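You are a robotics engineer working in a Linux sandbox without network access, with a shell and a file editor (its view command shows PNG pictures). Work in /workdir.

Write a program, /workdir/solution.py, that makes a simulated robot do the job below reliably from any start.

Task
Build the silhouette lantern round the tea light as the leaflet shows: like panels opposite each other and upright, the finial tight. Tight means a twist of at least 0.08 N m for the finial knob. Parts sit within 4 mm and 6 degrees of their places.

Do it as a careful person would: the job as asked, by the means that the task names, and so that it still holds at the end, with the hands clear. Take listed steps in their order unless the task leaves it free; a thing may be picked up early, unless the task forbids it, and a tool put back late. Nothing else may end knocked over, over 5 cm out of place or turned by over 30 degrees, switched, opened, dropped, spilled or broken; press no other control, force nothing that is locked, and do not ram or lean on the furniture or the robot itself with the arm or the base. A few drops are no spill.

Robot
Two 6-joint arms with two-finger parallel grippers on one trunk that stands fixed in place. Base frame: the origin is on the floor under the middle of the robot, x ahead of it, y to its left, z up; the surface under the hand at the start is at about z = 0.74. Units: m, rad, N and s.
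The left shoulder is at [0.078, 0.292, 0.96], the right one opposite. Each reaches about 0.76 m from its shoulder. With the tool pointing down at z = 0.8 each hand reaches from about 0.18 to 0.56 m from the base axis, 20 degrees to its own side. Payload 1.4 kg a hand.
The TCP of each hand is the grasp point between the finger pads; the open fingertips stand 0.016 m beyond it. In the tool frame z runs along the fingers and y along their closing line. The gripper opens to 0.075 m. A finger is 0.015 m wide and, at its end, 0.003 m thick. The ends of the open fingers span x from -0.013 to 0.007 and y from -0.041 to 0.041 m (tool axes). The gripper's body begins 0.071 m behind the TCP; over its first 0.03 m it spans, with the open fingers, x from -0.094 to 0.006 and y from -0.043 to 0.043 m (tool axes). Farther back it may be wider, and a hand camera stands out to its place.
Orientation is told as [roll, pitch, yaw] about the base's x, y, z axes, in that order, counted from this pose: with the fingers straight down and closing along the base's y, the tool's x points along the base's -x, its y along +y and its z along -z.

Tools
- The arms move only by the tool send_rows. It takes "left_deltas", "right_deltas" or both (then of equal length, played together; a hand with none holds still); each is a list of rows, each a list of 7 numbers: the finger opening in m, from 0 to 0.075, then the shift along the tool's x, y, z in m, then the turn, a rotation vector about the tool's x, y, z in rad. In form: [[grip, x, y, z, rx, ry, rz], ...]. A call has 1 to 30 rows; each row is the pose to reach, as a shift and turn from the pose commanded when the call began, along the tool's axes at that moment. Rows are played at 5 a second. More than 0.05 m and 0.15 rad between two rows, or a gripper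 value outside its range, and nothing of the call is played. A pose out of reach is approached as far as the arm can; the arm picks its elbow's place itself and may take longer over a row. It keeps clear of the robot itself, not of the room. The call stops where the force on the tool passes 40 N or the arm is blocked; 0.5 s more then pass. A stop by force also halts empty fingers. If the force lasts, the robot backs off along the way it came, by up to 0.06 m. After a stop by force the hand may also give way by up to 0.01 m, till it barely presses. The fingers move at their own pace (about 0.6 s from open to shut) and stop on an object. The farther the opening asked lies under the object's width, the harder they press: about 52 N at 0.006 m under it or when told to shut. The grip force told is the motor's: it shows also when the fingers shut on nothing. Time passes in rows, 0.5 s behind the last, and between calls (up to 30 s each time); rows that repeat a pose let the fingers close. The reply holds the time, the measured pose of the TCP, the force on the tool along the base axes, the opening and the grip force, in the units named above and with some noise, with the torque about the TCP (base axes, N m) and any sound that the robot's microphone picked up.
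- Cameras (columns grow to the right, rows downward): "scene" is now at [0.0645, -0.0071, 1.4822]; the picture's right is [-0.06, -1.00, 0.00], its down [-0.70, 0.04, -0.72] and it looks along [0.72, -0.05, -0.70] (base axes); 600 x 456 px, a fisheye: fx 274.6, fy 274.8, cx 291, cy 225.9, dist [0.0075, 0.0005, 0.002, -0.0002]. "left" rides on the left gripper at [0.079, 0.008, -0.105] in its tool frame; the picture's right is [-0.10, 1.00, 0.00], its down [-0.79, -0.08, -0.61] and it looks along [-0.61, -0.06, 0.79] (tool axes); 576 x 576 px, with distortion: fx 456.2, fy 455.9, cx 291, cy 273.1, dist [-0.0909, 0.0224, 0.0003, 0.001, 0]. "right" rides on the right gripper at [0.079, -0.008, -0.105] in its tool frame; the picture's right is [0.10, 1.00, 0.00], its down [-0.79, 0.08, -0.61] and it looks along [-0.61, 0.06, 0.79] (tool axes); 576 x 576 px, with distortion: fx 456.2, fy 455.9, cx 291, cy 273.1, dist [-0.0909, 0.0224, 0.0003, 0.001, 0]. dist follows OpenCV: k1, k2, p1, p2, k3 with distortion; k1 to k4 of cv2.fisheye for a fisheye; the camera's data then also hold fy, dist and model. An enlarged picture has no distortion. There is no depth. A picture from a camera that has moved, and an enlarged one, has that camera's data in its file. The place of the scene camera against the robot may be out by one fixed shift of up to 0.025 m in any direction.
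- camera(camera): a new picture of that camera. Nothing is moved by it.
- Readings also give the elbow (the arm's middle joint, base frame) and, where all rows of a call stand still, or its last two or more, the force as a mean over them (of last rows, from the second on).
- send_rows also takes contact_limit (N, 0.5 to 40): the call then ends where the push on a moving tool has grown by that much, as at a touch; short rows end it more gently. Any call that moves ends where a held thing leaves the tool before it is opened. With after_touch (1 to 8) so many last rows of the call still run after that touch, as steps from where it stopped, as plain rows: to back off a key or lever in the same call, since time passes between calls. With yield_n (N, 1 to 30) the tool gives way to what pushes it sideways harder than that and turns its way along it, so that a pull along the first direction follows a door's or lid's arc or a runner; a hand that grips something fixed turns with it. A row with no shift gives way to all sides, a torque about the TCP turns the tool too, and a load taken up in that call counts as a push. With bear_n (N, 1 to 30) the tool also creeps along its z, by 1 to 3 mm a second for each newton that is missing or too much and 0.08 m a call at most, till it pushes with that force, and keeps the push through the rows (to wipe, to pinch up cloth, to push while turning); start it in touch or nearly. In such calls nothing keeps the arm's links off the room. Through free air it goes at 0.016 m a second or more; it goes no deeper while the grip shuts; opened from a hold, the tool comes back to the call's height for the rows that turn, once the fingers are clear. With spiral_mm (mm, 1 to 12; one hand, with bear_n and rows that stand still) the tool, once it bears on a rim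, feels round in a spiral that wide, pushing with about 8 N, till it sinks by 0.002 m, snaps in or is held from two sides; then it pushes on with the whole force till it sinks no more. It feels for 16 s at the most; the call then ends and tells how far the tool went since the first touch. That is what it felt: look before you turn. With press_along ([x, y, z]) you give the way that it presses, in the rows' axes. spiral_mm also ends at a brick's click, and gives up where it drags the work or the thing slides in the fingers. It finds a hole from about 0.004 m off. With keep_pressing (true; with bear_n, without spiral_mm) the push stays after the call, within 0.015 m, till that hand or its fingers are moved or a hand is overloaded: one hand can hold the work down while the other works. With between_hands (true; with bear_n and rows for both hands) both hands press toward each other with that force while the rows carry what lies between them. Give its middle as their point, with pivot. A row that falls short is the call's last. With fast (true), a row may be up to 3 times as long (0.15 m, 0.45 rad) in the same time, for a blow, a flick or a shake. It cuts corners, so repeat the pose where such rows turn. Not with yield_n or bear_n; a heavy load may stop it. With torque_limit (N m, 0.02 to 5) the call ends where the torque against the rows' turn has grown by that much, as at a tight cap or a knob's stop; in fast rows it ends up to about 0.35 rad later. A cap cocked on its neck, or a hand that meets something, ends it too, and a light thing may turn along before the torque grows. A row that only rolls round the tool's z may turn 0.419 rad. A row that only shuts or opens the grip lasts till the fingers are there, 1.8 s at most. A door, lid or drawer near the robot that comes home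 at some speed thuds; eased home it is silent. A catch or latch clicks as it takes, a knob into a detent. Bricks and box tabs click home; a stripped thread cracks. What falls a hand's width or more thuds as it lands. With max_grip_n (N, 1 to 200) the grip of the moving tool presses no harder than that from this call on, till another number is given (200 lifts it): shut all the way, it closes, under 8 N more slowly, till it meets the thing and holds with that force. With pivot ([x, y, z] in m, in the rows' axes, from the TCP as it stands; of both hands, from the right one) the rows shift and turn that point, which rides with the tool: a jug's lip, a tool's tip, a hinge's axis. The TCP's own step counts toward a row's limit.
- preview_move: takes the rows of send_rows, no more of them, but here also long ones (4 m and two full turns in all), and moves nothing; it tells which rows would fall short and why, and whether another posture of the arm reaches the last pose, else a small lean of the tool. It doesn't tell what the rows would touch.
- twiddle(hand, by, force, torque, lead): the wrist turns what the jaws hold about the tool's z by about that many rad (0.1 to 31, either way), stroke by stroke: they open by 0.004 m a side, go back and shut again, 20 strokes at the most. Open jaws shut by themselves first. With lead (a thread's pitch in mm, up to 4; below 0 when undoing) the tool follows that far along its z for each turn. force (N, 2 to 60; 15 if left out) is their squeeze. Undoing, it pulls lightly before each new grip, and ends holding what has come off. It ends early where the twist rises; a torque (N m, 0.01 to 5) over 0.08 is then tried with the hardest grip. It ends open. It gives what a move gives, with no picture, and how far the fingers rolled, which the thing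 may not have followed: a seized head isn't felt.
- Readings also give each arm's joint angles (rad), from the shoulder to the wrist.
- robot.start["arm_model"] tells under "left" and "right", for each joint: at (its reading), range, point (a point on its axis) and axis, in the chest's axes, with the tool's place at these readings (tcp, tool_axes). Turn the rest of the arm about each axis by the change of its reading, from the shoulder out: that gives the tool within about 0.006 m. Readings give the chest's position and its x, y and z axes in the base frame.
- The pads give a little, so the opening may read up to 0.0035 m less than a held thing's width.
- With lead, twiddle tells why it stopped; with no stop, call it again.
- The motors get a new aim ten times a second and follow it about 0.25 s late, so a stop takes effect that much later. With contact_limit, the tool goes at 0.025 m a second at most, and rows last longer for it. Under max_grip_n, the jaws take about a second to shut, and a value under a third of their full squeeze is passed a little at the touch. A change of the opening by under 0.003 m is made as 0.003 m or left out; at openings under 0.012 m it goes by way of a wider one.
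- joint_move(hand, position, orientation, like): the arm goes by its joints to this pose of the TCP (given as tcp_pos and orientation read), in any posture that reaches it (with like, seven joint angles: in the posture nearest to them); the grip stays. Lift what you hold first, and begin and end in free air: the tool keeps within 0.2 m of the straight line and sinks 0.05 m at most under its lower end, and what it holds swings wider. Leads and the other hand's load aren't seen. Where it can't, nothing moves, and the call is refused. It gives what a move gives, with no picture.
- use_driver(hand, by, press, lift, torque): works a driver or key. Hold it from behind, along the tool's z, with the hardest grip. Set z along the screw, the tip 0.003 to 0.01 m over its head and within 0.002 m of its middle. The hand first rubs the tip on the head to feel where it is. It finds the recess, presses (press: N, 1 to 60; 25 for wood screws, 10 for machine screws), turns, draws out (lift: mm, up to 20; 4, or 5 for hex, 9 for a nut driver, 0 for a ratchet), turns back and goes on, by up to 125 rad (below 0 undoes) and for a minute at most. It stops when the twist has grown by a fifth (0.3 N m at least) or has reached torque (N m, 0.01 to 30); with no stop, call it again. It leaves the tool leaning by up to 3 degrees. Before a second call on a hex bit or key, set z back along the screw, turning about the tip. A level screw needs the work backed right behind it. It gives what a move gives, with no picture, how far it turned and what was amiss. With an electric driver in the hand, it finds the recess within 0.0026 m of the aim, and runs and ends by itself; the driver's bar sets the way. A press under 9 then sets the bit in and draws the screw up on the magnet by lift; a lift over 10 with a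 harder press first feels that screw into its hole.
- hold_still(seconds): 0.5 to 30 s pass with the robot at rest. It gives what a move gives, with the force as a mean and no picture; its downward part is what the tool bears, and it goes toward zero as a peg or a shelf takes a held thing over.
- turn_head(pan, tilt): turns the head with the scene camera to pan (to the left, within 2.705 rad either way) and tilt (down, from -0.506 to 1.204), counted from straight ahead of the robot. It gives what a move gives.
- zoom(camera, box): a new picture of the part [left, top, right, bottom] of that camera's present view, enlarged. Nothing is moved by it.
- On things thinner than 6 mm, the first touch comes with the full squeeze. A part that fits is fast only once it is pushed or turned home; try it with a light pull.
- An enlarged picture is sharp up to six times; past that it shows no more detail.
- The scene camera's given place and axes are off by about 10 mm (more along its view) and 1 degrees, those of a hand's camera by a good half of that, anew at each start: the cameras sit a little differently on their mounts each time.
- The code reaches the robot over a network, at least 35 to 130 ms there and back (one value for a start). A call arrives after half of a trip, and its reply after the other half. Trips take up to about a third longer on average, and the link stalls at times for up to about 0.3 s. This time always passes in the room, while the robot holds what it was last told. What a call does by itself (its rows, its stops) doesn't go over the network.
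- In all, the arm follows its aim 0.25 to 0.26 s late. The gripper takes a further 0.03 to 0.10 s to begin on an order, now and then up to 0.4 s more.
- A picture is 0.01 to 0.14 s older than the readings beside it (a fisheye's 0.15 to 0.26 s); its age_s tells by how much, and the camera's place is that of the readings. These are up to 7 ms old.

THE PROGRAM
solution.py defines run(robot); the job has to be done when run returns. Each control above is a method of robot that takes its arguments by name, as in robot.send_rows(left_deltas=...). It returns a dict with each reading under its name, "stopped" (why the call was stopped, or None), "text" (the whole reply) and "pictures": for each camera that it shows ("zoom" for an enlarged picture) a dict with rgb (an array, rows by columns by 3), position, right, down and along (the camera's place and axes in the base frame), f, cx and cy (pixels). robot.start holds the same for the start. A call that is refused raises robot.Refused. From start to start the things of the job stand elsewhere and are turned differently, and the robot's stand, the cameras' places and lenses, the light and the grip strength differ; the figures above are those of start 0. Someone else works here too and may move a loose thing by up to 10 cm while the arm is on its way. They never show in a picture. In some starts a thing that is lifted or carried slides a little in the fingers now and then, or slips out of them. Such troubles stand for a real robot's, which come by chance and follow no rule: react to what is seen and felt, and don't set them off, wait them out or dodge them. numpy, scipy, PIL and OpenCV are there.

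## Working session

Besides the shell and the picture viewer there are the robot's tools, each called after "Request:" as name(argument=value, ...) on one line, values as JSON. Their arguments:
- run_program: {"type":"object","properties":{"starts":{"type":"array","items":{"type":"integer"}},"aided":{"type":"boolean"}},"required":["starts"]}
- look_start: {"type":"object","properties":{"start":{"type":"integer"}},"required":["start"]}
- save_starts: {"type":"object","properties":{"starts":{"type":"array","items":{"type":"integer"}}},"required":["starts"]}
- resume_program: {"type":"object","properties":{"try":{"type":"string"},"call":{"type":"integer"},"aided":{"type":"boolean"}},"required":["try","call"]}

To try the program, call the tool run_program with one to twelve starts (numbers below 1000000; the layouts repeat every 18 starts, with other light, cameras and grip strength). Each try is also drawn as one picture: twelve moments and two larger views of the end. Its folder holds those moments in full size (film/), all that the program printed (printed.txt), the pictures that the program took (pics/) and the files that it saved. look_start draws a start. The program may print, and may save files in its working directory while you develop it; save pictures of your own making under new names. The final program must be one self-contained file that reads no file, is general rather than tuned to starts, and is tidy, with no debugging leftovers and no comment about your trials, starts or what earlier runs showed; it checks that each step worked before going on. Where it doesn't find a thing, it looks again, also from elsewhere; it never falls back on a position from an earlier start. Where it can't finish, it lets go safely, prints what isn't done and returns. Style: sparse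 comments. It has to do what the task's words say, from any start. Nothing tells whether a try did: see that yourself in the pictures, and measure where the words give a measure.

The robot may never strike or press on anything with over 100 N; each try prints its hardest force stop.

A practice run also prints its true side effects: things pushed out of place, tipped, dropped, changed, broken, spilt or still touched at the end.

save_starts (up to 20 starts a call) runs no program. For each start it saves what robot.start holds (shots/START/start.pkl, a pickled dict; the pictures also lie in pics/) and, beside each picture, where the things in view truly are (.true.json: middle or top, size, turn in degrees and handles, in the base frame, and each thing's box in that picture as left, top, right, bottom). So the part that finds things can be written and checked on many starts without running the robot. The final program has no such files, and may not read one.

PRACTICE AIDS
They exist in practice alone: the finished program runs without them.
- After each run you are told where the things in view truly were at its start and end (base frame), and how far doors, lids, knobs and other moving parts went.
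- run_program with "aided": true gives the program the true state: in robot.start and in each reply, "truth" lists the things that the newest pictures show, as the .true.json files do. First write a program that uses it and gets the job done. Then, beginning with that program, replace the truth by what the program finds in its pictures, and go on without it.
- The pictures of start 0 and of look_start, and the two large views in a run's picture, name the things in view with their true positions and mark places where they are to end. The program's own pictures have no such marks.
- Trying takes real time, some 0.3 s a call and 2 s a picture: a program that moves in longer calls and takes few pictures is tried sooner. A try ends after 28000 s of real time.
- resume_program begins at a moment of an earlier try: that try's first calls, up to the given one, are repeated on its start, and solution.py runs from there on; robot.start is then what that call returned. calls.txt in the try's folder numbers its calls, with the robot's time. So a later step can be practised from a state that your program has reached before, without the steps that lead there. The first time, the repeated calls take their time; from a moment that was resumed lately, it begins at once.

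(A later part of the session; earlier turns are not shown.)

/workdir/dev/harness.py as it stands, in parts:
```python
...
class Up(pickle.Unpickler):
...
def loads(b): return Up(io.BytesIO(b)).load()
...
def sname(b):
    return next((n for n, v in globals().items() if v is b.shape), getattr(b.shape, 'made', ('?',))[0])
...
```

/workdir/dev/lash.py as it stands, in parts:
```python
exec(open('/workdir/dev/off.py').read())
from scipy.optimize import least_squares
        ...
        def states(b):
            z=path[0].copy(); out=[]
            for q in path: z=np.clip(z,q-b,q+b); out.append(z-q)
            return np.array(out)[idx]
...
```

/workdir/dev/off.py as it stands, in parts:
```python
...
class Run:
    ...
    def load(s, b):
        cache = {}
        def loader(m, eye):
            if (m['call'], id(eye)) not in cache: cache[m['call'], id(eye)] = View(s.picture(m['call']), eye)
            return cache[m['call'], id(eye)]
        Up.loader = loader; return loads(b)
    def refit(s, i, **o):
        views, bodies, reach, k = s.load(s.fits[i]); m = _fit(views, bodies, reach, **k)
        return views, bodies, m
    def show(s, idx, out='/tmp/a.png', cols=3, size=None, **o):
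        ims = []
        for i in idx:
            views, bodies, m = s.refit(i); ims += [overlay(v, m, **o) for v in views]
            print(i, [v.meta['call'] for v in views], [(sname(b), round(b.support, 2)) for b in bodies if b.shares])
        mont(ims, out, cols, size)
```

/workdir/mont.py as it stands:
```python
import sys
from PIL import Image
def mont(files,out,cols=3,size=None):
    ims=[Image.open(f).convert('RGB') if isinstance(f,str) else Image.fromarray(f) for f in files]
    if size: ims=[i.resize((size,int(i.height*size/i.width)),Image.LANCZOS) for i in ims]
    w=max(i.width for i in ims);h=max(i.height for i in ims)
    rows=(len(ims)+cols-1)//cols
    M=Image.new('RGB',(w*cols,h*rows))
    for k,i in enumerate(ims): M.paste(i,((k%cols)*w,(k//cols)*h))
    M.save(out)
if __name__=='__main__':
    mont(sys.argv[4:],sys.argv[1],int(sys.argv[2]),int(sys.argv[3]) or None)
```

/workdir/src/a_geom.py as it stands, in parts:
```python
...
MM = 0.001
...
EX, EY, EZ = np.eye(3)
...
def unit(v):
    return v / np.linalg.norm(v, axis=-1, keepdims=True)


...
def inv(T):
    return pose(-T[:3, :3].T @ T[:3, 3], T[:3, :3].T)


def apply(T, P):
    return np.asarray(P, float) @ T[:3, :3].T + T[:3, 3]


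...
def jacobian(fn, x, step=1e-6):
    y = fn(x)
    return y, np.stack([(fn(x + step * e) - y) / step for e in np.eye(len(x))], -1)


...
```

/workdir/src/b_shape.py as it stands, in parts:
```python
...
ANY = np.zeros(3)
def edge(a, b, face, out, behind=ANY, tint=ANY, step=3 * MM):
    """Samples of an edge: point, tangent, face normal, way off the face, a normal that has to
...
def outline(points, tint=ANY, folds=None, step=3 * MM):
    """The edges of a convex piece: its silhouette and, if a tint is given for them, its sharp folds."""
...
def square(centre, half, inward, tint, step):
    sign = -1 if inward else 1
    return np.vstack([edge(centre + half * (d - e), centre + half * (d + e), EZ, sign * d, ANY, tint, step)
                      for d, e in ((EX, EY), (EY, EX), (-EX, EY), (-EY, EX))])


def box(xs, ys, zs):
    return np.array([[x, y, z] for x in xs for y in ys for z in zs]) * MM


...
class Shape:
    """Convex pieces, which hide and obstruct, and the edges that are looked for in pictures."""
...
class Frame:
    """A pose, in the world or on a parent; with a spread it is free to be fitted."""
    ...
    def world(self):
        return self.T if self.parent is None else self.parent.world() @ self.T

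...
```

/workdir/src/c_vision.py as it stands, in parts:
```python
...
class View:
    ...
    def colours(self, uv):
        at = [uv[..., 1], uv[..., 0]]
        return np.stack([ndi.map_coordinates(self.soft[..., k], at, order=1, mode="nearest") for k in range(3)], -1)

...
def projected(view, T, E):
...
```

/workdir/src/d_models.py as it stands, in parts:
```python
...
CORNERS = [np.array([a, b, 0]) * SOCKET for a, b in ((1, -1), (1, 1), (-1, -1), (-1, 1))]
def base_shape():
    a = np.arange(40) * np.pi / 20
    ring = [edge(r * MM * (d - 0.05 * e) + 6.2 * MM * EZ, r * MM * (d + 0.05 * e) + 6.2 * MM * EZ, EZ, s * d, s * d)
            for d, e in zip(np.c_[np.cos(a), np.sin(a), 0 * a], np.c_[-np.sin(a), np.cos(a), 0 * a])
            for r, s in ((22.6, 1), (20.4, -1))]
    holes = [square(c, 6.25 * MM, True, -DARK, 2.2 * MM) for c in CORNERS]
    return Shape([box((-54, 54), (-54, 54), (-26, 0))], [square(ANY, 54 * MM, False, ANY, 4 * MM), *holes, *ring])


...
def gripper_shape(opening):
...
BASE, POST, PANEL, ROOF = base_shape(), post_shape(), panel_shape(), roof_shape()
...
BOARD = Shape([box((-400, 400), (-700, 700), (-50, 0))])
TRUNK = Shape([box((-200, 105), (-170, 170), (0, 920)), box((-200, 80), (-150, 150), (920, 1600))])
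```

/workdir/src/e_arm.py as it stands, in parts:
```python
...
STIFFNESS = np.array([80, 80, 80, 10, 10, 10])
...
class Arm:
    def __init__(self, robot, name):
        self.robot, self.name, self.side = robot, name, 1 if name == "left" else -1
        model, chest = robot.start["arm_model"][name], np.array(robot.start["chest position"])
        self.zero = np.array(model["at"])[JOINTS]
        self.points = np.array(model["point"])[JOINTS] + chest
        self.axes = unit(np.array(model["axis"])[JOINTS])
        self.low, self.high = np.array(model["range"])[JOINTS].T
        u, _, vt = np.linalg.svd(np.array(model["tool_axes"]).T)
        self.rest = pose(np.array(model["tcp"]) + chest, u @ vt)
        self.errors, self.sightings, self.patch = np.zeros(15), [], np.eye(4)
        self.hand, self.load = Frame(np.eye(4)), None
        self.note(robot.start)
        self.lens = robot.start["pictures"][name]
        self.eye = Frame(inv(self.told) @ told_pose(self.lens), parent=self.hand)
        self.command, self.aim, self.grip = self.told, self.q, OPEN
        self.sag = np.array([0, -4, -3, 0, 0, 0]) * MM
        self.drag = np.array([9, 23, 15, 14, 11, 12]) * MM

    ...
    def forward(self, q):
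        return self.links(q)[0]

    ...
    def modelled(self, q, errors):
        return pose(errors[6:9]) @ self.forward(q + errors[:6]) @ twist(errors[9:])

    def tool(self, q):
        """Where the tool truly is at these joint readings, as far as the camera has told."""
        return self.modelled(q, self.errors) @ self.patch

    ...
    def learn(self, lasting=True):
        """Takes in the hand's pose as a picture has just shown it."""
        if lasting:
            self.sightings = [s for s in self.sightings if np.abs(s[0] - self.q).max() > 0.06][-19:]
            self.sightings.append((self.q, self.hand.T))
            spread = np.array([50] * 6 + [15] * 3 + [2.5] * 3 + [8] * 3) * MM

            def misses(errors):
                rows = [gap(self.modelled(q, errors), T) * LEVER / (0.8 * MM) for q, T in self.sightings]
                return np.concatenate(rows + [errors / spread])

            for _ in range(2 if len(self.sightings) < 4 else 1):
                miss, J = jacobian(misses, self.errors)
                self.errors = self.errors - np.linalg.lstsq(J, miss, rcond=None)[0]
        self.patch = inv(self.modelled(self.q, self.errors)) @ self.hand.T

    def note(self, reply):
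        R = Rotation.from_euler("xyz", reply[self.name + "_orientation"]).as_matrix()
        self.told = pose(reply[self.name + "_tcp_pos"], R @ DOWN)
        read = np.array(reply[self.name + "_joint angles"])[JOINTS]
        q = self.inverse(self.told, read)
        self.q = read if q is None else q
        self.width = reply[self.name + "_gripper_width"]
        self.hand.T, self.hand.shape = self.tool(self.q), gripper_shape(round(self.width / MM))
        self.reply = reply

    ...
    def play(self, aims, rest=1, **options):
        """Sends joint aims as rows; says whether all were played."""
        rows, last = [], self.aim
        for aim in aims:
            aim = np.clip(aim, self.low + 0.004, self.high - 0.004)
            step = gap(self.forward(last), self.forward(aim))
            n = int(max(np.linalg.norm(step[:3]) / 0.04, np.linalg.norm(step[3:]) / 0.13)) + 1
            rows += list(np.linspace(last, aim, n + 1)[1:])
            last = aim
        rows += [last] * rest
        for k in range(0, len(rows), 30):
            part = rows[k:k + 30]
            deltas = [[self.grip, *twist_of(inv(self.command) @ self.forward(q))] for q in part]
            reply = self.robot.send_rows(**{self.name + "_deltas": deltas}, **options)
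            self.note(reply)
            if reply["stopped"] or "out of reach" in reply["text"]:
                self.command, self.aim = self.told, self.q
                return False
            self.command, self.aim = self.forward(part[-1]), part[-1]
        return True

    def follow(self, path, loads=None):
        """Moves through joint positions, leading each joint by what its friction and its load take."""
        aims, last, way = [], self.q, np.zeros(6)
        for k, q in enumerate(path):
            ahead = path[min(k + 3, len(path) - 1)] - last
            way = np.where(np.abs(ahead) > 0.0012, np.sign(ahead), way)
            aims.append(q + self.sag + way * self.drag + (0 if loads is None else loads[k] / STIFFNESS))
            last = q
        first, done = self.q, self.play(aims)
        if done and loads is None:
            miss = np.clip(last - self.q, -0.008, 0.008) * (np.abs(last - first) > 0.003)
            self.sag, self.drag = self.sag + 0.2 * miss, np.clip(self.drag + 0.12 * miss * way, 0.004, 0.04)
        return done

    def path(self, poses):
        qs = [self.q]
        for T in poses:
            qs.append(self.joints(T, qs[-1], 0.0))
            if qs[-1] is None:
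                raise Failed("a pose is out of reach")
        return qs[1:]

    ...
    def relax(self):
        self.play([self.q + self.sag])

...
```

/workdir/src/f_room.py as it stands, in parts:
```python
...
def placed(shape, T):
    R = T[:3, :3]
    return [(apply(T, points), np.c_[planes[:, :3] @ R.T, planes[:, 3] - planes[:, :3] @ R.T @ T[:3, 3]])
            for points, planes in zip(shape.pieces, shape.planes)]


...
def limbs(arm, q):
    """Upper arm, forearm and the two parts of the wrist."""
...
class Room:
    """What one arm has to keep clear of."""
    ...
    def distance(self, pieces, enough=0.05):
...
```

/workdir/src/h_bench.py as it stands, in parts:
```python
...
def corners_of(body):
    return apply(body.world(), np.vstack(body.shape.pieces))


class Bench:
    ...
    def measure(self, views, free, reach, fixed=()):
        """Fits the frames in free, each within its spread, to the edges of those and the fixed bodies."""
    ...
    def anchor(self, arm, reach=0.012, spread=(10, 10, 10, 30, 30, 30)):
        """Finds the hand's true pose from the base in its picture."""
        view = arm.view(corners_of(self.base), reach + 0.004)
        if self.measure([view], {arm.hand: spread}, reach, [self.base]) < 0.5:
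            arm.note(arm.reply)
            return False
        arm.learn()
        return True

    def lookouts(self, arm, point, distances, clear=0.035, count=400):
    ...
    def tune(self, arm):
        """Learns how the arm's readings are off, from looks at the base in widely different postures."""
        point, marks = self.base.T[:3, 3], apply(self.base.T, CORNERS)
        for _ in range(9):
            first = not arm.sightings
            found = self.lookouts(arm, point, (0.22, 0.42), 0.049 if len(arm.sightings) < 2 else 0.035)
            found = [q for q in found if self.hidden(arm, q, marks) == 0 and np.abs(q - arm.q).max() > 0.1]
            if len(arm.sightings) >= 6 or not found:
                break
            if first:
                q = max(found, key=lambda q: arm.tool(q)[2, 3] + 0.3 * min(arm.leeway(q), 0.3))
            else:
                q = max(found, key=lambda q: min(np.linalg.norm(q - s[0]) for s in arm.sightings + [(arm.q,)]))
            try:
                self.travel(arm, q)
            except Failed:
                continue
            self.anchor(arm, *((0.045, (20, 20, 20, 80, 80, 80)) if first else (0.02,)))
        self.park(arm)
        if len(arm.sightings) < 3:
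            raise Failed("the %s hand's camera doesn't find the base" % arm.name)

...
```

View /workdir/start0/pics/000_scene.png

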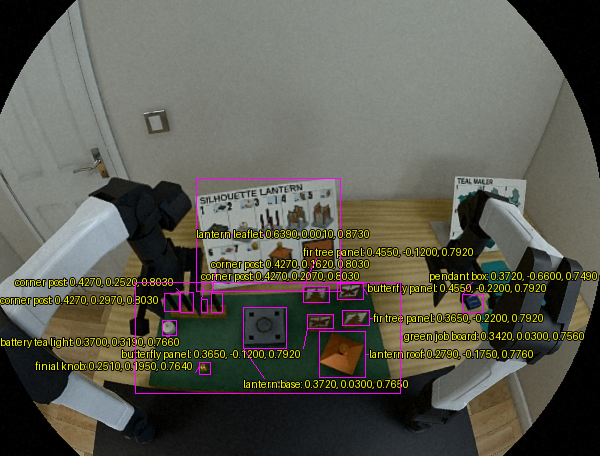

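```bash
cd /workdir && git add -A >/dev/null; git commit -qm "before fixes" ; ls runs; cut -c1-230 runs/012_start0/printed.txt | head -150
```

```text
002_start0
003_start0
004_start0
004_start4
005_start0
006_start0
007_start0
008_start0
009_start0
010_start0
010_start9
011_start0
012_start0
012_start1
012_start8
  27 f12 tuned 6 [ -5.6 -10.   12.6 -33.5 -20.3  88.8  -5.4   5.9   1.6   2.5  -0.5   0.1   0.8  -1.4  -2. ] [2.  1.1 1.1 3.8 7.2 6.4]
  40 f18 tuned 6 [-5.5  2.9  8.1 -3.1  1.1  6.3  0.  -0.7  1.2  1.2 -0.2 -2.3 -5.3  5.3  0.3] [1.1 1.2 1.4 3.8 4.3 3.9]
## checkpoint 0 call 40 t 95.9
  43 f19 spot tea light 0.68 [ 0.  -0.4 -1.4  2.5  1.  -0. ]
  46 f19 take left 0.0 [-1.1 -0.4  0.8  1.9  0.1 -5.6] 0.0364
  56 f24 line up [ 0.3 -1.1  2.1] [ 3.7 -8.2 -3.9] 0.65
  59 f26 light down [ 0.6 -0.3 -0.1  8.3  2.5  0.8]
  64 f28 confirm tea light 0.57 [ 0.7 -0.3 -0.3  9.9 -0.7 -0. ]
## checkpoint 1 call 64 t 137.1
  67 f29 spot post 0.88 [  2.6   2.9  -0.5   3.1 -11.3  -1.2]
  70 f29 take left 10.0 [ 0.  -0.5 -0.4  0.3 -2.9  3.8] 0.0115
  80 f34 line up [-1.9 -0.  -6.6] [ 3.5 15.6  2. ] 0.71
  83 f36 line up [-2.2  1.  -6.3] [ 9.2 13.8  2.4] 0.72
  86 f38 line up [-2.7  0.7 -4.8] [ 6.3 11.7  2.3] 0.63
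  89 f40 line up [-1.6  0.6 -6.7] [ 5.1  9.5 -2.3] 0.71
  90 f40 touch [-2.3 -3.7 -2. ] [ 172.1 -168.5   -1.2] 0.71 [5.7, -6.6, 0.9]
  91 f40 side [ 2.2  4.  -2.5] [ 163.1 -170.5    0.9] 0.71 [-1.2, 6.5, 0.3]
  92 f40 side [ 3.5  0.7 -2.7] [ 172.7 -163.2   -2.7] 0.71 [-0.6, 1.0, 1.3]
  93 f40 side [ 2.4  3.3 -2.4] [ 165.2 -169.    -0.8] 0.71 [4.3, -2.0, 1.9]
  95 f42 corner [-0.2  0.4 -1.6] [ 167.1 -175.2    1. ] 0.79 [4.3, -2.0, 1.9]
  96 f42 upright [-0.  -0.5 -6.6] [1.6 0.4 3.1] 0.79 [-5.0, 4.6, -0.6]
  99 f44 down [  0.1   0.1 -19.7] [ 2.9  0.7 -0.9] 0.71 [3.9, -4.8, 7.9]
 104 f46 confirm post 0.85 [ 0.1 -0.3  0.3 -6.  -0.3  0. ]
## checkpoint 2 call 104 t 189.5
 107 f47 spot post 0.88 [  1.9   1.4  -0.6  -2.9 -11.5  -1.1]
 112 f47 take left 0.0 [-0.1 -1.7  0.2 -3.  -0.8 -1.6] 0.0115
 121 f52 line up [-2.6  0.8 -3. ] [7.5 9.5 0.1] 0.75
 124 f54 line up [-1.8  0.7 -2.8] [ 5.9  6.5 -3.5] 0.79
 125 f54 touch [-4.7 -3.2 -1. ] [ 171.1 -173.9    4.7] 0.79 [2.7, -2.8, -0.6]
 126 f54 side [-2.   5.3 -0.8] [ 153.4 -178.7    4.7] 0.79 [6.8, -2.3, 0.3]
 127 f54 side [ 5.2  1.5 -2.7] [ 169.1 -159.8   -2.1] 0.79 [3.3, -0.5, 1.5]
 128 f54 side [ 2.8  3.9 -2.9] [ 162.8 -163.1   -1.2] 0.79 [-6.2, 6.9, -0.8]
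 130 f56 corner [-0.7 -0.1 -3. ] [ 170.7 -170.     4.1] 0.87 [-6.2, 6.9, -0.8]
 131 f56 upright [ 0.5 -1.8 -9.1] [11.4  2.1  2.7] 0.87 [-6.6, 3.6, -1.8]
 134 f58 down [  0.2  -0.  -19.9] [ 7.6  6.3 -1.4] 0.9 [5.7, -3.0, 10.0]
 139 f60 confirm post 0.86 [ 0.  -0.   0.2  1.2  0.7  0. ]
## checkpoint 3 call 139 t 233.0
 142 f61 spot post 0.84 [ 0.3  1.3 -1.1 -1.3 -7.8 -1.4]
 147 f61 take left 0.0 [-1.7 -1.1 -0.5 -2.8  4.3 -2. ] 0.0115
 156 f66 line up [ 2.1 -0.1 -5.9] [ 3.  -5.8 -0.6] 0.76
 159 f68 line up [2.6 1.8 4.3] [ 7.5 -9.2  1.2] 0.83
 162 f70 line up [ 2.   0.3 -5.7] [ 5.6 -7.2 -1.2] 0.8
 165 f72 line up [ 2.  -0.7 -4.7] [  1.9 -25.2   2.9] 0.6
 166 f72 touch [-2.7 -2.9 -4.1] [-166.8  163.2   -4. ] 0.6 [-8.1, 4.6, -1.7]
 167 f72 side [ 1.7 16.2 -6.8] [-130.8  171.7   -2.1] 0.6 [-4.5, 2.4, -0.3]
 168 f72 side [26.4 -0.2 -7.4] [-171.9   92.7   -7.4] 0.6 [1.0, 1.2, -3.3]
 169 f72 side [18.5  6.1 -8.5] [-152.6  115.8   -4.5] 0.6 [3.4, -1.2, 3.9]
 171 f74 corner [20.6  8.   0.3] [-152.1  135.5   -2.9] 0.78 [3.4, -1.2, 3.9]
 172 f74 upright [22.9  6.9  2. ] [  9.6 -66.1   6.4] 0.78 [6.9, -3.1, 3.1]
 175 f76 down [20.3  8.3  1.4] [ 15.3 -64.4  13.1] 0.84 [5.8, -0.4, 16.6]
 179 f78 line up [-0.  -1.7 -0.4] [ 0.9 -7.7 -4.5] 0.84
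 180 f78 touch [-4.2 -4.2 -1.2] [-181.7  175.     0.4] 0.84 [0.5, -0.7, 3.2]
 181 f78 side [-0.5  3.6 -1.3] [-160.9  171.7   -1.1] 0.84 [-6.8, 1.1, 0.1]
 182 f78 side [ 3.3  0.6 -1.7] [-174.   164.5    4. ] 0.84 [-3.9, 1.0, 2.1]
 183 f78 side [ 1.9  1.7 -1.5] [-171.2  166.7   -2.9] 0.84 [-0.5, -0.8, 3.3]
 185 f80 corner [-0.  -0.5 -3.4] [-183.5  174.3   -1.5] 0.72 [-0.5, -0.8, 3.3]
 186 f80 upright [ 0.7 -1.1 -2.9] [-8.3  2.  -2.2] 0.72 [-0.6, -0.6, -2.2]
 189 f82 down [  0.2  -0.1 -19.7] [ 1.7 -0.6  4.4] 0.77 [0.7, -0.1, 7.0]
 194 f84 confirm post 0.84 [ 0.2 -0.5  0.2 -5.5 -1.8 -0. ]
## checkpoint 4 call 194 t 296.1
 197 f85 spot post 0.85 [ 1.7  0.5 -0.5 -6.8 -9.7 -1.1]
 201 f85 take left 0.0 [ 0.2  1.1 -0.8  2.   2.3  2.5] 0.0116
 208 f89 line up [ 1.4 -0.6 -5.6] [  1.  -25.    2.3] 0.61
 211 f91 line up [-0.3 -1.3  4.7] [  1.6  13.  -12.9] 0.9
 214 f93 line up [-0.7   0.51 -0.28] [ 3.9  4.7 -3.7] 0.84
 215 f93 touch [-4.  -4.  -1.6] [-171.6  178.1   -2.7] 0.84 [2.0, 0.1, 4.7]
 216 f93 side [ 0.4  2.4 -2.9] [-161.5  169.6   -0.9] 0.84 [-2.2, -2.3, 2.3]
 217 f93 side [ 1.9  0.1 -2.9] [-177.2  169.1   -3.1] 0.84 [-5.2, 0.4, 0.9]
 218 f93 side [ 1.3  1.1 -2.9] [-168.8  169.9    3.4] 0.84 [-0.8, -0.4, -0.3]
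 220 f95 corner [-0.8 -0.6 -3.9] [-182.5  180.2    5.8] 0.86 [-0.8, -0.4, -0.3]
 221 f95 upright [-0.2 -1.4 -7.3] [-4.5  2.2  1.9] 0.86 [4.4, -3.9, -0.3]
 224 f97 down [  0.1  -0.3 -21. ] [7.  0.1 8.6] 0.89 [1.5, -1.2, 6.3]
 229 f99 confirm post 0.93 [ 0.3 -0.   0.1 -1.7 -2.7  0. ]
## checkpoint 5 call 229 t 334.1
 232 f100 spot panel 0.91 [  -1.1   -3.5   -0.1 -108.3   -0.2   -1.5]
 236 f100 take right 20.0 [ 1.3 -0.1 -0.3  1.7 -3.3 -5. ] 0.0014
 246 f105 line up [-2.7  1.2  0.9] [-7.2 -0.5  4.1] 0.91
 249 f107 line up [-0.27  0.24 -0.91] [ 1.4 -0.9 -2.4] 0.92
 253 f109 pushed [-34.    2.6  78.1] [29.7  2.1 91.2] tops [-39.    2.2] [36.2  0.3] [0.93 0.89 0.9 ] [5.2, 4.6, 1.5]
 257 f111 back [-34.6  -0.6  78.2] [29.  -1.  91.5] tops [-39.4  -0.1] [36.3  0.7] [0.94 0.88 0.84] [6.3, 3.8, 0.8]
 260 f113 level [-36.   -2.   79.6] [29.  -1.9 80. ] tops [-39.4  -1.6] [36.2  0.6] [0.91 0.87 0.88] [-6.8, -5.4, -3.2]
 263 f115 centre [-33.8  -2.4  76.8] [31.2 -2.7 76.6] tops [-37.1  -2.1] [37.4  0.4] [0.91 0.87 0.82] [-6.3, -5.2, -1.7]
 268 f117 swung [-31.6   1.1  72.7] [33.4  0.7 72.8] tops [-36.    0.5] [36.2  0.2] [0.94 0.9  0.88] [0.2, 0.0, -2.6]
 271 f119 half [-32.4  -0.3  42.4] [32.6  0.2 42.2] tops [-36.2  -0.3] [36.2  0.1] [0.94 0.9  0.83] [5.6, 4.6, 1.2]
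 274 f121 down [-25.8  -0.4   2.6] [39.2 -0.   2.8] tops [-36.3  -0.4] [36.5  0.2] [0.83 0.73 0.81] [0.1, -0.4, 1.5]
 278 f123 line up [-2.4 -6.8 -3.5] [-13.6   3.3  -8.5] 0.94
 281 f125 line up [ 1.  -0.8  2.2] [ 1.   1.8 -2.2] 0.95
 285 f127 pushed [-30.5   6.3  77.6] [33.2  6.5 91. ] tops [-38.8   0.3] [36.2  0.2] [0.92 0.9  0.91] [3.5, 4.7, -0.2]
 289 f129 back [-34.3  -1.   79.8] [29.2 -1.3 93.6] tops [-39.   -0.6] [36.4  0.4] [0.94 0.89 0.9 ] [7.1, 5.3, 1.0]
 292 f131 level [-35.6  -1.8  81. ] [29.4 -2.1 81.6] tops [-39.1  -1.5] [36.3  0.6] [0.92 0.84 0.87] [-4.9, -4.4, -3.0]
 295 f133 centre [-32.7  -1.   77.5] [32.3 -1.  77.5] tops [-36.1  -0.6] [38.5  0.3] [0.91 0.87 0.81] [-5.0, -6.2, -1.9]
 300 f135 swung [-31.1  -0.   74. ] [33.9  0.1 74.1] tops [-35.8   0.1] [37.   0.8] [0.95 0.9  0.84] [-3.0, -2.5, -1.5]
 303 f137 half [-31.2   0.1  45.9] [33.8  0.4 45.8] tops [-36.1  -0.1] [36.4  0.4] [0.84 0.89 0.84] [6.9, 5.2, 0.8]
 306 f139 down [-27.7  -1.    1.8] [37.3 -1.1  1.9] tops [-38.2  -0.3] [36.4 -0.8] [0.83 0.75 0.84] [1.1, 1.3, 2.6]
 310 f141 line up [-0.4 -5.8 -3.4] [-7.1  3.7  0.2] 0.93
 313 f143 line up [ 2.8 -2.6  1.6] [ 2.4 -3.7 -3.1] 0.93
 316 f145 line up [0.05 0.42 0.19] [ 1.5 -3.4 -1.3] 0.94
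 320 f147 pushed [-30.9   6.1  80.1] [32.7  5.8 93.4] tops [-38.8   0.4] [36.6  0.4] [0.95 0.91 0.9 ] [4.8, 6.0, 0.5]
 324 f149 back [-34.6  -1.4  81.1] [29.  -1.4 94.8] tops [-38.9  -0.9] [36.8  0.7] [0.94 0.86 0.87] [5.4, 3.9, 0.3]
 327 f151 level [-35.5  -2.1  80.5] [29.5 -2.5 81.2] tops [-39.   -1.8] [36.6  0.5] [0.94 0.9  0.9 ] [-6.4, -5.5, -2.9]
 330 f153 centre [-33.5  -0.9  76.7] [31.5 -1.1 76.9] tops [-37.   -0.6] [37.7  0.6] [0.93 0.86 0.84] [-5.7, -6.1, -2.2]
 335 f155 swung [-29.5  -0.2  75.7] [35.5 -0.4 76.2] tops [-35.7   0.2] [38.5  0.1] [0.95 0.9  0.89] [-0.7, -0.9, -1.7]
 338 f157 half [-32.3  -0.3  42.9] [32.7 -0.2 42.7] tops [-36.    0.1] [36.4  0.4] [0.93 0.88 0.85] [5.3, 6.2, 0.2]
 341 f159 down [-26.   -0.5   3.1] [39.  -0.3  3.5] tops [-36.1  -0. ] [36.4  0.3] [0.84 0.74 0.86] [-0.6, 0.1, 2.2]
 345 f161 line up [-1.7 -5.9 -1.9] [-12.6   0.9  -7.5] 0.92
 348 f163 line up [ 0.6 -1.1  0.2] [ 1.4 -0.9  2.1] 0.93
 352 f165 pushed [-30.9   7.4  79.4] [32.8  7.7 92.5] tops [-38.7   0.7] [36.4  0.5] [0.91 0.91 0.91] [4.1, 5.7, -1.1]
 356 f167 back [-35.2  -1.2  83.1] [28.4 -1.4 96.6] tops [-38.8  -0.6] [36.7  0.9] [0.94 0.86 0.88] [6.3, 3.4, 0.4]
 359 f169 level [-35.4  -2.2  80.2] [29.6 -2.2 80.7] tops [-38.9  -2.1] [36.7  0.8] [0.91 0.88 0.86] [-5.4, -4.7, -3.7]
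 362 f171 centre [-32.5  -0.7  76.2] [32.5 -0.5 76.2] tops [-36.   -0.4] [38.8  0.7] [0.9  0.84 0.84] [-6.5, -6.3, -1.6]
 367 f173 swung [-32.1   0.3  76.9] [32.9  0.2 76.9] tops [-35.8   0.2] [36.5  0.5] [0.91 0.89 0.81] [-7.1, -5.9, -3.1]
 370 f175 half [-33.1  -0.9  43.3] [31.9 -0.9 42.9] tops [-37.2  -1. ] [36.6 -0.8] [0.92 0.72 0.87] [6.1, 6.0, 1.3]
 373 f177 down [-25.5  -0.3   3.2] [39.5 -0.2  4.1] tops [-36.   -0.2] [36.5  0.3] [0.82 0.75 0.84] [-0.4, 0.0, 1.3]
Traceback (most recent call last):
  File "solution.py", line 1382, in run
    dev_main(rec)
    ~~~~~~~~^^^^^
  File "solution.py", line 1422, in dev_main
    checkpoint('%d' % k, job); f(*args)
                               ~^^^^^^^
  File "solution.py", line 1246, in fit_panel
    raise Failed("the panel doesn't go into its grooves")
<run_path>.Failed: the panel doesn't go into its grooves

calls 374 cpu 71 fits 177bash: git: command not found
bash: git: command not found
```

```bash
cd /workdir && mkdir -p bak && tar czf bak/v1.tgz src dev && cat dev/common.py | head -40 && cat > dev/basefit.py <<'EOF'
exec(open('/workdir/dev/off.py').read())
views=[]
for name in ('012_start0','012_start8'):
    r=Run(name)
    for i in range(6,24):
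        Up.loader=lambda m,e:m['call']; v,bs,_,k=loads(r.fits[i])
        if {sname(p[1]) for p in k['pairs']}!={'BASE'}: continue
        vs,bodies,m=r.refit(i); base=[b for b in bodies if b.shape is BASE][0]
        if base.support>.85: views+=[(v,base,bodies) for v in vs]
print(len(views))
hs=np.arange(52,58.1,.25); zs=np.arange(-27,-15,.25); S=np.zeros((len(zs),len(hs)))
for v,base,bodies in views:
    o=apply(inv(base.T),v.eye.world()[:3,3])
    for d,e in ((EX,EY),(EY,EX),(-EX,EY),(-EY,EX)):
        if o@d<.1: continue
        for i,z in enumerate(zs):
            for j,h in enumerate(hs):
                E=edge((d*h-e*45+z*EZ)*MM,(d*h+e*45+z*EZ)*MM,d,-EZ)
                uv,n=projected(v,base.T,E)
                c=np.linalg.norm(v.colours(uv+n*.7)-v.colours(uv-n*.7),axis=1); S[i,j]+=np.median(c)
im=Image.fromarray((255*S/S.max()).astype(np.uint8)[::-1]).resize((len(hs)*16,len(zs)*16),Image.NEAREST); im.save('/tmp/a.png')
m=(ndi.maximum_filter(S,5)==S)
for i,j in zip(*np.nonzero(m)): print(zs[i],hs[j],S[i,j]/S.max())
EOF
python3 dev/basefit.py
```

```text
HELD = [4, 1, 4, 15, 40, 15]
SHOTS = []
def setup(robot):
    job = Bench(robot); from_truth(job); B = job.base.T
    for a in job.arms:
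        a.jump(a.joints(pose([.24, a.side * .42, 1.0], upright(0, 0)))); a.calibrate()
    for a in job.arms:
        for k, (yaw, lean, d) in enumerate([(-30, 10, .27), (-80, 25, .27), (0, 30, .25), (-45, 15, .22), (-85, 40, .38)]):
            q = job.vantage(a, B[:3, 3], [a.side * yaw], [lean], [d])
            if q is None: continue
            job.travel(a, q)
            if not job.anchor(a, *((.04, [20, 20, 20, 80, 80, 80]) if k == 0 else ())): print('anchor failed')
        job.park(a)
    return job
def pick(job, a, part, G, opening, rise, lift, spread):
    o = job.other(a)
    if abs(o.hand.T[1, 3]) < .35 and job.room(a).clearance(a.joints(part.T @ G)) < job.room(a, [o.hand]).clearance(a.joints(part.T @ G)) + .0 or getattr(job, 'last', a) is not a: job.park(o)
    job.last = a
    a.set_grip(opening)
    job.travel(a, a.joints(nudged(part.T @ G, rise * EZ)))
    T0 = part.T; s = job.measure([a.view(corners_of(part), .015)], {part: spread}, .008); print('  seen %.2f' % s, gap(T0, part.T) * 1000)
    for k in range(3):
        a.slide(part.T @ G); miss = gap(a.hand.T, part.T @ G)
        if np.abs(miss[:3]).max() < 1.5 * MM: break
    a.set_grip(0); a.play([], rest=2); print('  miss', miss * 1000, 'width', a.width, a.reply[a.name + '_grasp_force'])
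    part.T, part.parent, a.load = inv(a.hand.T) @ part.T, a.hand, part
    a.slide(nudged(a.hand.T, lift * EZ))
def drop(job, a, opening, rise):
    part = a.load; a.relax(); a.set_grip(opening); part.T, part.parent, a.load = part.world(), None, None
    a.slide(nudged(a.hand.T, rise * EZ))
def peek(o, p, h=.03):
    SHOTS.append(o.view(np.array([p]), h).meta['call'])
def both(job, a, o, pts, free, reach=.006):
    vs = [x.view(np.r_[corners_of(job.base)[1::2], pts], .008) for x in (a, o)]
    job.measure(vs, {a.hand: [4, 4, 4, 15, 15, 15], o.hand: [2, 2, 2, 5, 5, 5]}, .006, [job.base])
    job.measure(vs, {a.hand: [1, 1, 1, 3, 3, 3], o.hand: [1, 1, 1, 3, 3, 3], **free}, reach, [job.base]); a.learn(False); o.learn(False)
def observer(job, o, p, wanted=None):
    job.travel(o, job.vantage(o, p, [-o.side * y for y in (45, 30, 60, 75, 15, 90)], [35, 25, 45], [.33, .38], wanted)); job.anchor(o)
33
-26.25 52.25 0.583478219895139
-25.75 54.5 0.632411398099154
-25.0 53.5 0.5897749181559443
-24.75 52.5 0.5977604645199139
-23.75 55.25 0.6453868580068142
-22.75 53.25 0.6874147579660637
-21.75 54.5 0.6549463775958205
-20.5 56.0 1.0
-19.75 54.0 0.7369711555649668
-19.5 55.25 0.6401502462300581
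-18.5 55.5 0.6020938326985436
-17.75 57.75 0.6722467989035258
-17.5 56.75 0.7036417533188251
```

```bash
cd /workdir && cat dev/exp8.py && cut -c1-260 runs/011_start0/printed.txt | head -130
```

```text
def dev_main(robot):
    job = Fitter(robot); from_truth(job); D = []
    for a in job.arms: a.jump(a.joints(pose([.24, a.side * .42, 1.0], upright(0, 0))))
    a = job.arms[1]; a.jump(a.joints(pose([.36, -.08, .98], upright(.3, .3)))); rng = np.random.default_rng(0)
    room = Room(a, [job.trunk])
    while len(D) < 160:
        T = pose(rng.uniform([.2, -.35, .8], [.45, .2, 1.05]), upright(rng.uniform(-.6, 1.9), rng.uniform(-.2, 1)))
        q = a.joints(T, margin=.04)
        if q is None: continue
        c = room.clearance(q)
        if not -.05 < c < .035: continue
        rows = [[.075, *twist_of(inv(a.command) @ a.forward(x))] for x in np.linspace(a.q, q, 9)[1:]]
        try: t = robot._r.preview_move(right_deltas=rows)['text']
        except Exception as e: t = 'EXC ' + str(e)
        D.append((q, c, t))
    pickle.dump(D, open('d.pkl', 'wb'))
calls 3 cpu 2 fits 0
```

```bash
cd /workdir && cat > /tmp/d.py <<'EOF'
exec(open('/workdir/dev/off.py').read())
D=pickle.load(open('/workdir/runs/011_start0/d.pkl','rb'))
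r=Run('012_start0'); job=r.load(r.states['0'][1]); a=job.arms[1]; a.errors[:]=0; a.patch=np.eye(4)
import collections
for q,c,t in sorted(D,key=lambda d:d[1]):
    T=a.forward(q); P=np.vstack([p for p,_ in placed(gripper_shape(75),T)]); L=np.vstack([p for p,_ in limbs(a,q)[2:]])
    if 'short' in t or c<-.04: print('%.0f'%(c*1000),T[:3,3]*1000,'grip min x',P[P[:,0].argmin()]*1000,'wrist',L[L[:,0].argmin()]*1000,t[:150].replace('\n',' '))
EOF
python3 /tmp/d.py
```

```text
-45 [ 232.46 -207.41 1017.52] grip min x [  74.39 -218.   1110.97] wrist [ 133.36 -215.62 1277.18] every row is in reach
-41 [203.25 105.27 924.06] grip min x [ 44.19  45.4  994.38] wrist [ 110.35   24.94 1178.17] every row is in reach
-39 [202.02 189.67 837.33] grip min x [ 24.17 171.66 880.64] wrist [  89.91  152.56 1098.56] right hand would fall short: row 8 (row 8: the arm would meet the robot's body; short by 0.009 m and 0.017 rad; no clear posture reaches the last pose
-39 [226.76 -38.33 824.  ] grip min x [ 46.45 -15.74 852.42] wrist [ 100.46  -45.05 1080.93] right hand would fall short: row 8 (row 8: the arm would meet the robot's body; short by 0.016 m and 0.105 rad; no clear posture reaches the last pose
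-24 [ 211.16 -187.25  824.35] grip min x [ 124.17 -316.55  922.05] wrist [ 129.94 -208.67 1088.15] right hand would fall short: row 8 (row 8: the arm would meet the robot's body; short by 0.011 m and 0.035 rad; no clear posture reaches the last pose
-13 [ 202.49 -149.23  819.66] grip min x [ 117.53 -248.35  949.22] wrist [ 155.47 -140.88 1093.07] right hand would fall short: row 8 (row 8: the arm would meet the robot's body; short by 0.017 m and 0.052 rad; no clear posture reaches the last pose
-9 [308.63 156.86 822.74] grip min x [127.99 122.61 827.88] wrist [ 147.16   51.87 1027.91] right hand would fall short: row 8 (row 8: the arm would meet the robot's body; short by 0.015 m and 0.035 rad; no clear posture reaches the last pose
-3 [204.47 -31.02 847.78] grip min x [115.7   47.14 912.93] wrist [142.92   2.82 978.5 ] right hand would fall short: row 8 (row 8: the arm would meet the robot's body; short by 0.01 m and 0.07 rad; no clear posture reaches the last pose f
16 [282.04 -87.04 806.86] grip min x [101.02 -66.73 832.38] wrist [ 135.67 -103.13 1050.12] right hand would fall short: row 7, 8 (row 7: the arm would meet the robot's body; short by 0.013 m and 0.07 rad; no clear posture reaches the last po
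```

```bash
cd /workdir && cat > /tmp/d.py <<'EOF'
exec(open('/workdir/dev/off.py').read())
D=pickle.load(open('/workdir/runs/011_start0/d.pkl','rb'))
r=Run('012_start0'); job=r.load(r.states['0'][1]); a=job.arms[1]; a.errors[:]=0; a.patch=np.eye(4)
bad=np.array(['short' in t for q,c,t in D])
for x0 in (100,115,130):
  for z0 in (840,870,900,920):
    room=Room(a,[Frame(np.eye(4),shape=Shape([box((-200,x0),(-360,360),(0,z0))]))])
    c=np.array([room.distance(placed(gripper_shape(75),a.forward(q))+limbs(a,q)[1:],.1) for q,_,_ in D])*1000
    print(x0,z0,'bad',np.sort(c[bad]).round(),'ok lowest',np.sort(c[~bad])[:10].round())
EOF
python3 /tmp/d.py
```

```text
100 840 bad [-11.   1.  15.  28.  32.  38.  39.] ok lowest [21. 22. 23. 23. 27. 30. 32. 32. 34. 38.]
100 870 bad [-41. -15.   1.  16.  24.  28.  38.] ok lowest [-9. -7. -7. -3.  4.  8.  9. 12. 14. 14.]
100 900 bad [-54. -45.   1.  16.  18.  24.  28.] ok lowest [-37. -30. -26. -25. -21. -12.   1.   2.   4.   4.]
100 920 bad [-65. -54.   1.  16.  18.  24.  28.] ok lowest [-51. -33. -30. -27. -25. -19. -16. -12.  -7.  -6.]
115 840 bad [-14. -11.  13.  15.  20.  23.  24.] ok lowest [17. 21. 23. 23. 27. 27. 28. 30. 30. 32.]
115 870 bad [-41. -15. -14.  13.  15.  21.  23.] ok lowest [-9. -7. -7. -3.  2.  2.  4.  7.  8.  8.]
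115 900 bad [-69. -45. -14.   1.   9.  13.  16.] ok lowest [-39. -37. -37. -27. -26. -21. -13.  -7.  -3.  -1.]
115 920 bad [-69. -65. -14.   1.   3.   9.  13.] ok lowest [-57. -46. -45. -41. -40. -27. -19. -16. -13. -11.]
130 840 bad [-29. -11.  -2.  15.  17.  20.  20.] ok lowest [12. 15. 17. 17. 21. 23. 23. 27. 27. 27.]
130 870 bad [-41. -29. -15.  -2.   2.   8.   9.] ok lowest [-9. -8. -7. -7. -3.  0.  2.  2.  4.  8.]
130 900 bad [-71. -45. -29. -14.  -6.  -2.   8.] ok lowest [-39. -37. -37. -33. -26. -22. -22. -21. -18. -16.]
130 920 bad [-84. -65. -29. -14.  -6.  -4.  -2.] ok lowest [-59. -57. -55. -46. -42. -41. -28. -22. -21. -19.]
```

```bash
cd /workdir && ls runs/012_start0/film | head -20 && python3 -c "
from mont import mont
import glob
f=sorted(glob.glob('runs/012_start0/film/*'))
mont([f[0],f[7]],'/tmp/a.png',2,None)"
```

```text
00_0s.png
01_25s.png
02_47s.png
03_71s.png
04_105s.png
05_135s.png
06_176s.png
07_222s.png
08_282s.png
09_331s.png
10_416s.png
11_508s.png
```

View /tmp/a.png

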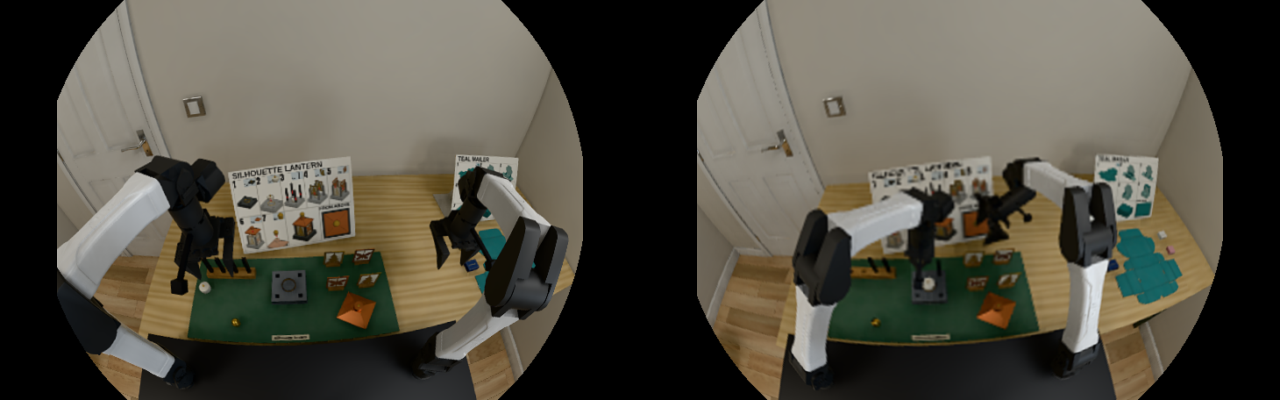

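```bash
cd /workdir && python3 - <<'EOF'
import re
def sub(f,a,b,n=1):
    s=open(f).read(); assert s.count(a)>=1,(f,a); open(f,'w').write(s.replace(a,b) if n==0 else s.replace(a,b,n))
# models
sub('src/d_models.py',"TRUNK = Shape([box((-200, 105), (-170, 170), (0, 920)), box((-200, 80), (-150, 150), (920, 1600))])",
"TRUNK = Shape([box((-200, 135), (-380, 380), (0, 855)), box((-200, 45), (-150, 150), (855, 1600))])\nHOLES = Shape([box((-6.5, 6.5), (-6.5, 6.5), (-1, -0.1)) + c for c in CORNERS], black=True)")
sub('src/d_models.py',"""    return Shape([box((-54, 54), (-54, 54), (-26, 0))], [square(ANY, 54 * MM, False, ANY, 4 * MM), *holes, *ring])""",
"""    sides = outline(box((-54, 54), (-54, 54), (-18, -1)), ANY, ANY)
    edges = [square(ANY, 54 * MM, False, ANY, 4 * MM), sides[np.abs(sides[:, 5]) > 0.5], *holes, *ring]
    return Shape([box((-54, 54), (-54, 54), (-26, 0))], edges)""")
# arm: lash
sub('src/e_arm.py',"""        self.hand, self.load = Frame(np.eye(4)), None
""","""        self.hand, self.load = Frame(np.eye(4)), None
        self.lash, self.bearing = 0.0, 0.0
""")
sub('src/e_arm.py',"""        self.q = read if q is None else q
""","""        self.motors = read if q is None else q
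        self.bearing = np.clip(self.bearing, self.motors[0] - self.lash, self.motors[0] + self.lash)
        self.q = np.r_[self.bearing, self.motors[1:]]
""")
sub('src/e_arm.py',"self.command, self.aim = self.told, self.q\n                return False","self.command, self.aim = self.told, self.motors\n                return False")
sub('src/e_arm.py',"""        aims, last, way = [], self.q, np.zeros(6)
        for k, q in enumerate(path):
            ahead = path[min(k + 3, len(path) - 1)] - last
            way = np.where(np.abs(ahead) > 0.0012, np.sign(ahead), way)
            aims.append(q + self.sag + way * self.drag + (0 if loads is None else loads[k] / STIFFNESS))
            last = q
""","""        aims, last, way, lead = [], self.q, np.zeros(6), self.drag + self.lash * np.eye(6)[0]
        for k, q in enumerate(path):
            ahead = path[min(k + 3, len(path) - 1)] - last
            if way[0] * ahead[0] < -0.0012:
                self.bearing = last[0]
            way = np.where(np.abs(ahead) > 0.0012, np.sign(ahead), way)
            aims.append(q + self.sag + way * lead + (0 if loads is None else loads[k] / STIFFNESS))
            last = q
""")
sub('src/e_arm.py',"self.play([self.q + self.sag])","self.play([self.motors + self.sag])")
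sub('src/e_arm.py',"""                miss, J = jacobian(misses, self.errors)
                self.errors = self.errors - np.linalg.lstsq(J, miss, rcond=None)[0]
""","""                miss, J = jacobian(misses, self.errors)
                w = (1 + (miss / 3) ** 2) ** -0.25
                self.errors = self.errors - np.linalg.lstsq(J * w[:, None], miss * w, rcond=None)[0]
""")
sub('src/e_arm.py',"for _ in range(2 if len(self.sightings) < 4 else 1):","for _ in range(3 if len(self.sightings) < 8 else 1):")
# bench
sub('src/h_bench.py',"""        arm.learn()
        return True
""","""        arm.learn(self.base.support > 0.8 and self.base.shares[view][1] > 90)
        return True

    def gauge(self, arm):
        \"\"\"Measures the first joint's backlash: how far the hand stays behind on turning to and fro.\"\"\"
        lags = []
        for way in (1, -1):
            arm.follow([arm.q + way * k * np.eye(6)[0] for k in (0.02, 0.035, 0.04)])
            expected = arm.modelled(arm.q, arm.errors)
            view = arm.view(corners_of(self.base), 0.012)
            if self.measure([view], {arm.hand: [3, 3, 3, 10, 10, 10]}, 0.008, [self.base]) > 0.7:
                seen = apply(expected @ inv(arm.hand.T), self.base.T[:3, 3]) - arm.points[0]
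                lags.append(np.arctan2(seen[1], seen[0]))
        arm.lash = np.clip((lags[0] - lags[1]) / 2, 0, 0.012) if len(lags) == 2 else 0.003
        arm.sightings, arm.bearing = [], np.inf
        arm.note(arm.reply)
""")
sub('src/h_bench.py',"""            if first:
                q = max""","""            found = [q for q in found if unit(apply(arm.tool(q), arm.eye.T[:3, 3]) - point)[2] > 0.48]
            if first:
                q = max""")
EOF
sed -n '/def tune/,/def plan/p' src/h_bench.py
```

```text
    def tune(self, arm):
        """Learns how the arm's readings are off, from looks at the base in widely different postures."""
        point, marks = self.base.T[:3, 3], apply(self.base.T, CORNERS)
        for _ in range(9):
            first = not arm.sightings
            found = self.lookouts(arm, point, (0.22, 0.42), 0.049 if len(arm.sightings) < 2 else 0.035)
            found = [q for q in found if self.hidden(arm, q, marks) == 0 and np.abs(q - arm.q).max() > 0.1]
            if len(arm.sightings) >= 6 or not found:
                break
            found = [q for q in found if unit(apply(arm.tool(q), arm.eye.T[:3, 3]) - point)[2] > 0.48]
            if first:
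                q = max(found, key=lambda q: arm.tool(q)[2, 3] + 0.3 * min(arm.leeway(q), 0.3))
            else:
                q = max(found, key=lambda q: min(np.linalg.norm(q - s[0]) for s in arm.sightings + [(arm.q,)]))
            try:
                self.travel(arm, q)
            except Failed:
                continue
            self.anchor(arm, *((0.045, (20, 20, 20, 80, 80, 80)) if first else (0.02,)))
        self.park(arm)
        if len(arm.sightings) < 3:
            raise Failed("the %s hand's camera doesn't find the base" % arm.name)

    def watch(self, worker, points):
        """Brings the other hand's camera to where it sees these points across the worker's own view."""
        arm, middle = self.other(worker), points.mean(0)
        marks = apply(self.base.T, CORNERS) + 2 * MM * EZ
        own = unit((middle - worker.eye.world()[:3, 3]) * [1, 1, 0])

        def fault(q):
            eye = arm.tool(q) @ arm.eye.T
            way = middle - eye[:3, 3]
            return (self.hidden(arm, q, points) + 0.3 * self.hidden(arm, q, marks) + 0.5 * np.linalg.norm(way)
                    + 0.5 * (unit(way * [1, 1, 0]) @ own) ** 2 + 0.3 * abs(unit(way)[2] + 0.5)
                    + 3 * max(0, 0.08 - self.apart(arm, q)) + 5 * max(0, 0.93 - unit(way) @ eye[:3, 2]))

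        found = self.lookouts(arm, middle, (0.26, 0.42))
        ranked = sorted(((fault(q), tuple(q)) for q in found))
        for cost, q in ranked[:6]:
            if fault(arm.q) < cost + 0.12:
                return
            try:
                self.travel(arm, np.array(q))
            except Failed:
                continue
            self.anchor(arm)
            return
        raise Failed("no place to watch from")

    def look(self, points, free=None, held=None):
        """Pictures of both hands: finds the hands from the base, then the held part and the free bodies."""
        free, sharp = dict(free or {}), [1, 1, 1, 3, 3, 3]
        views = [arm.view(np.r_[corners_of(self.base)[1::2], points], 0.008) for arm in self.arms]
        self.measure(views, {arm.hand: [3, 3, 3, 8, 8, 8] for arm in self.arms}, 0.005, [self.base])
        if held:
            hold = inv(held.T)[:3, 3] * [1, 0, 1]
            slips = grid(span(0.009, 0.0015), [0], span(0.009, 0.0015), [0], span(0.15, 0.025), [0])
            found, _ = seek(views, held, self.bodies(), held.world() @ pose(hold) @ slips @ pose(-hold))
            held.T, free[held] = inv(held.parent.T) @ found, held.kind.play
        self.measure(views, {**{arm.hand: sharp for arm in self.arms}, **free}, 0.003, [self.base])
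        for arm in self.arms:
            arm.learn(False)
        return views

    def plan(self, part, uses):
```

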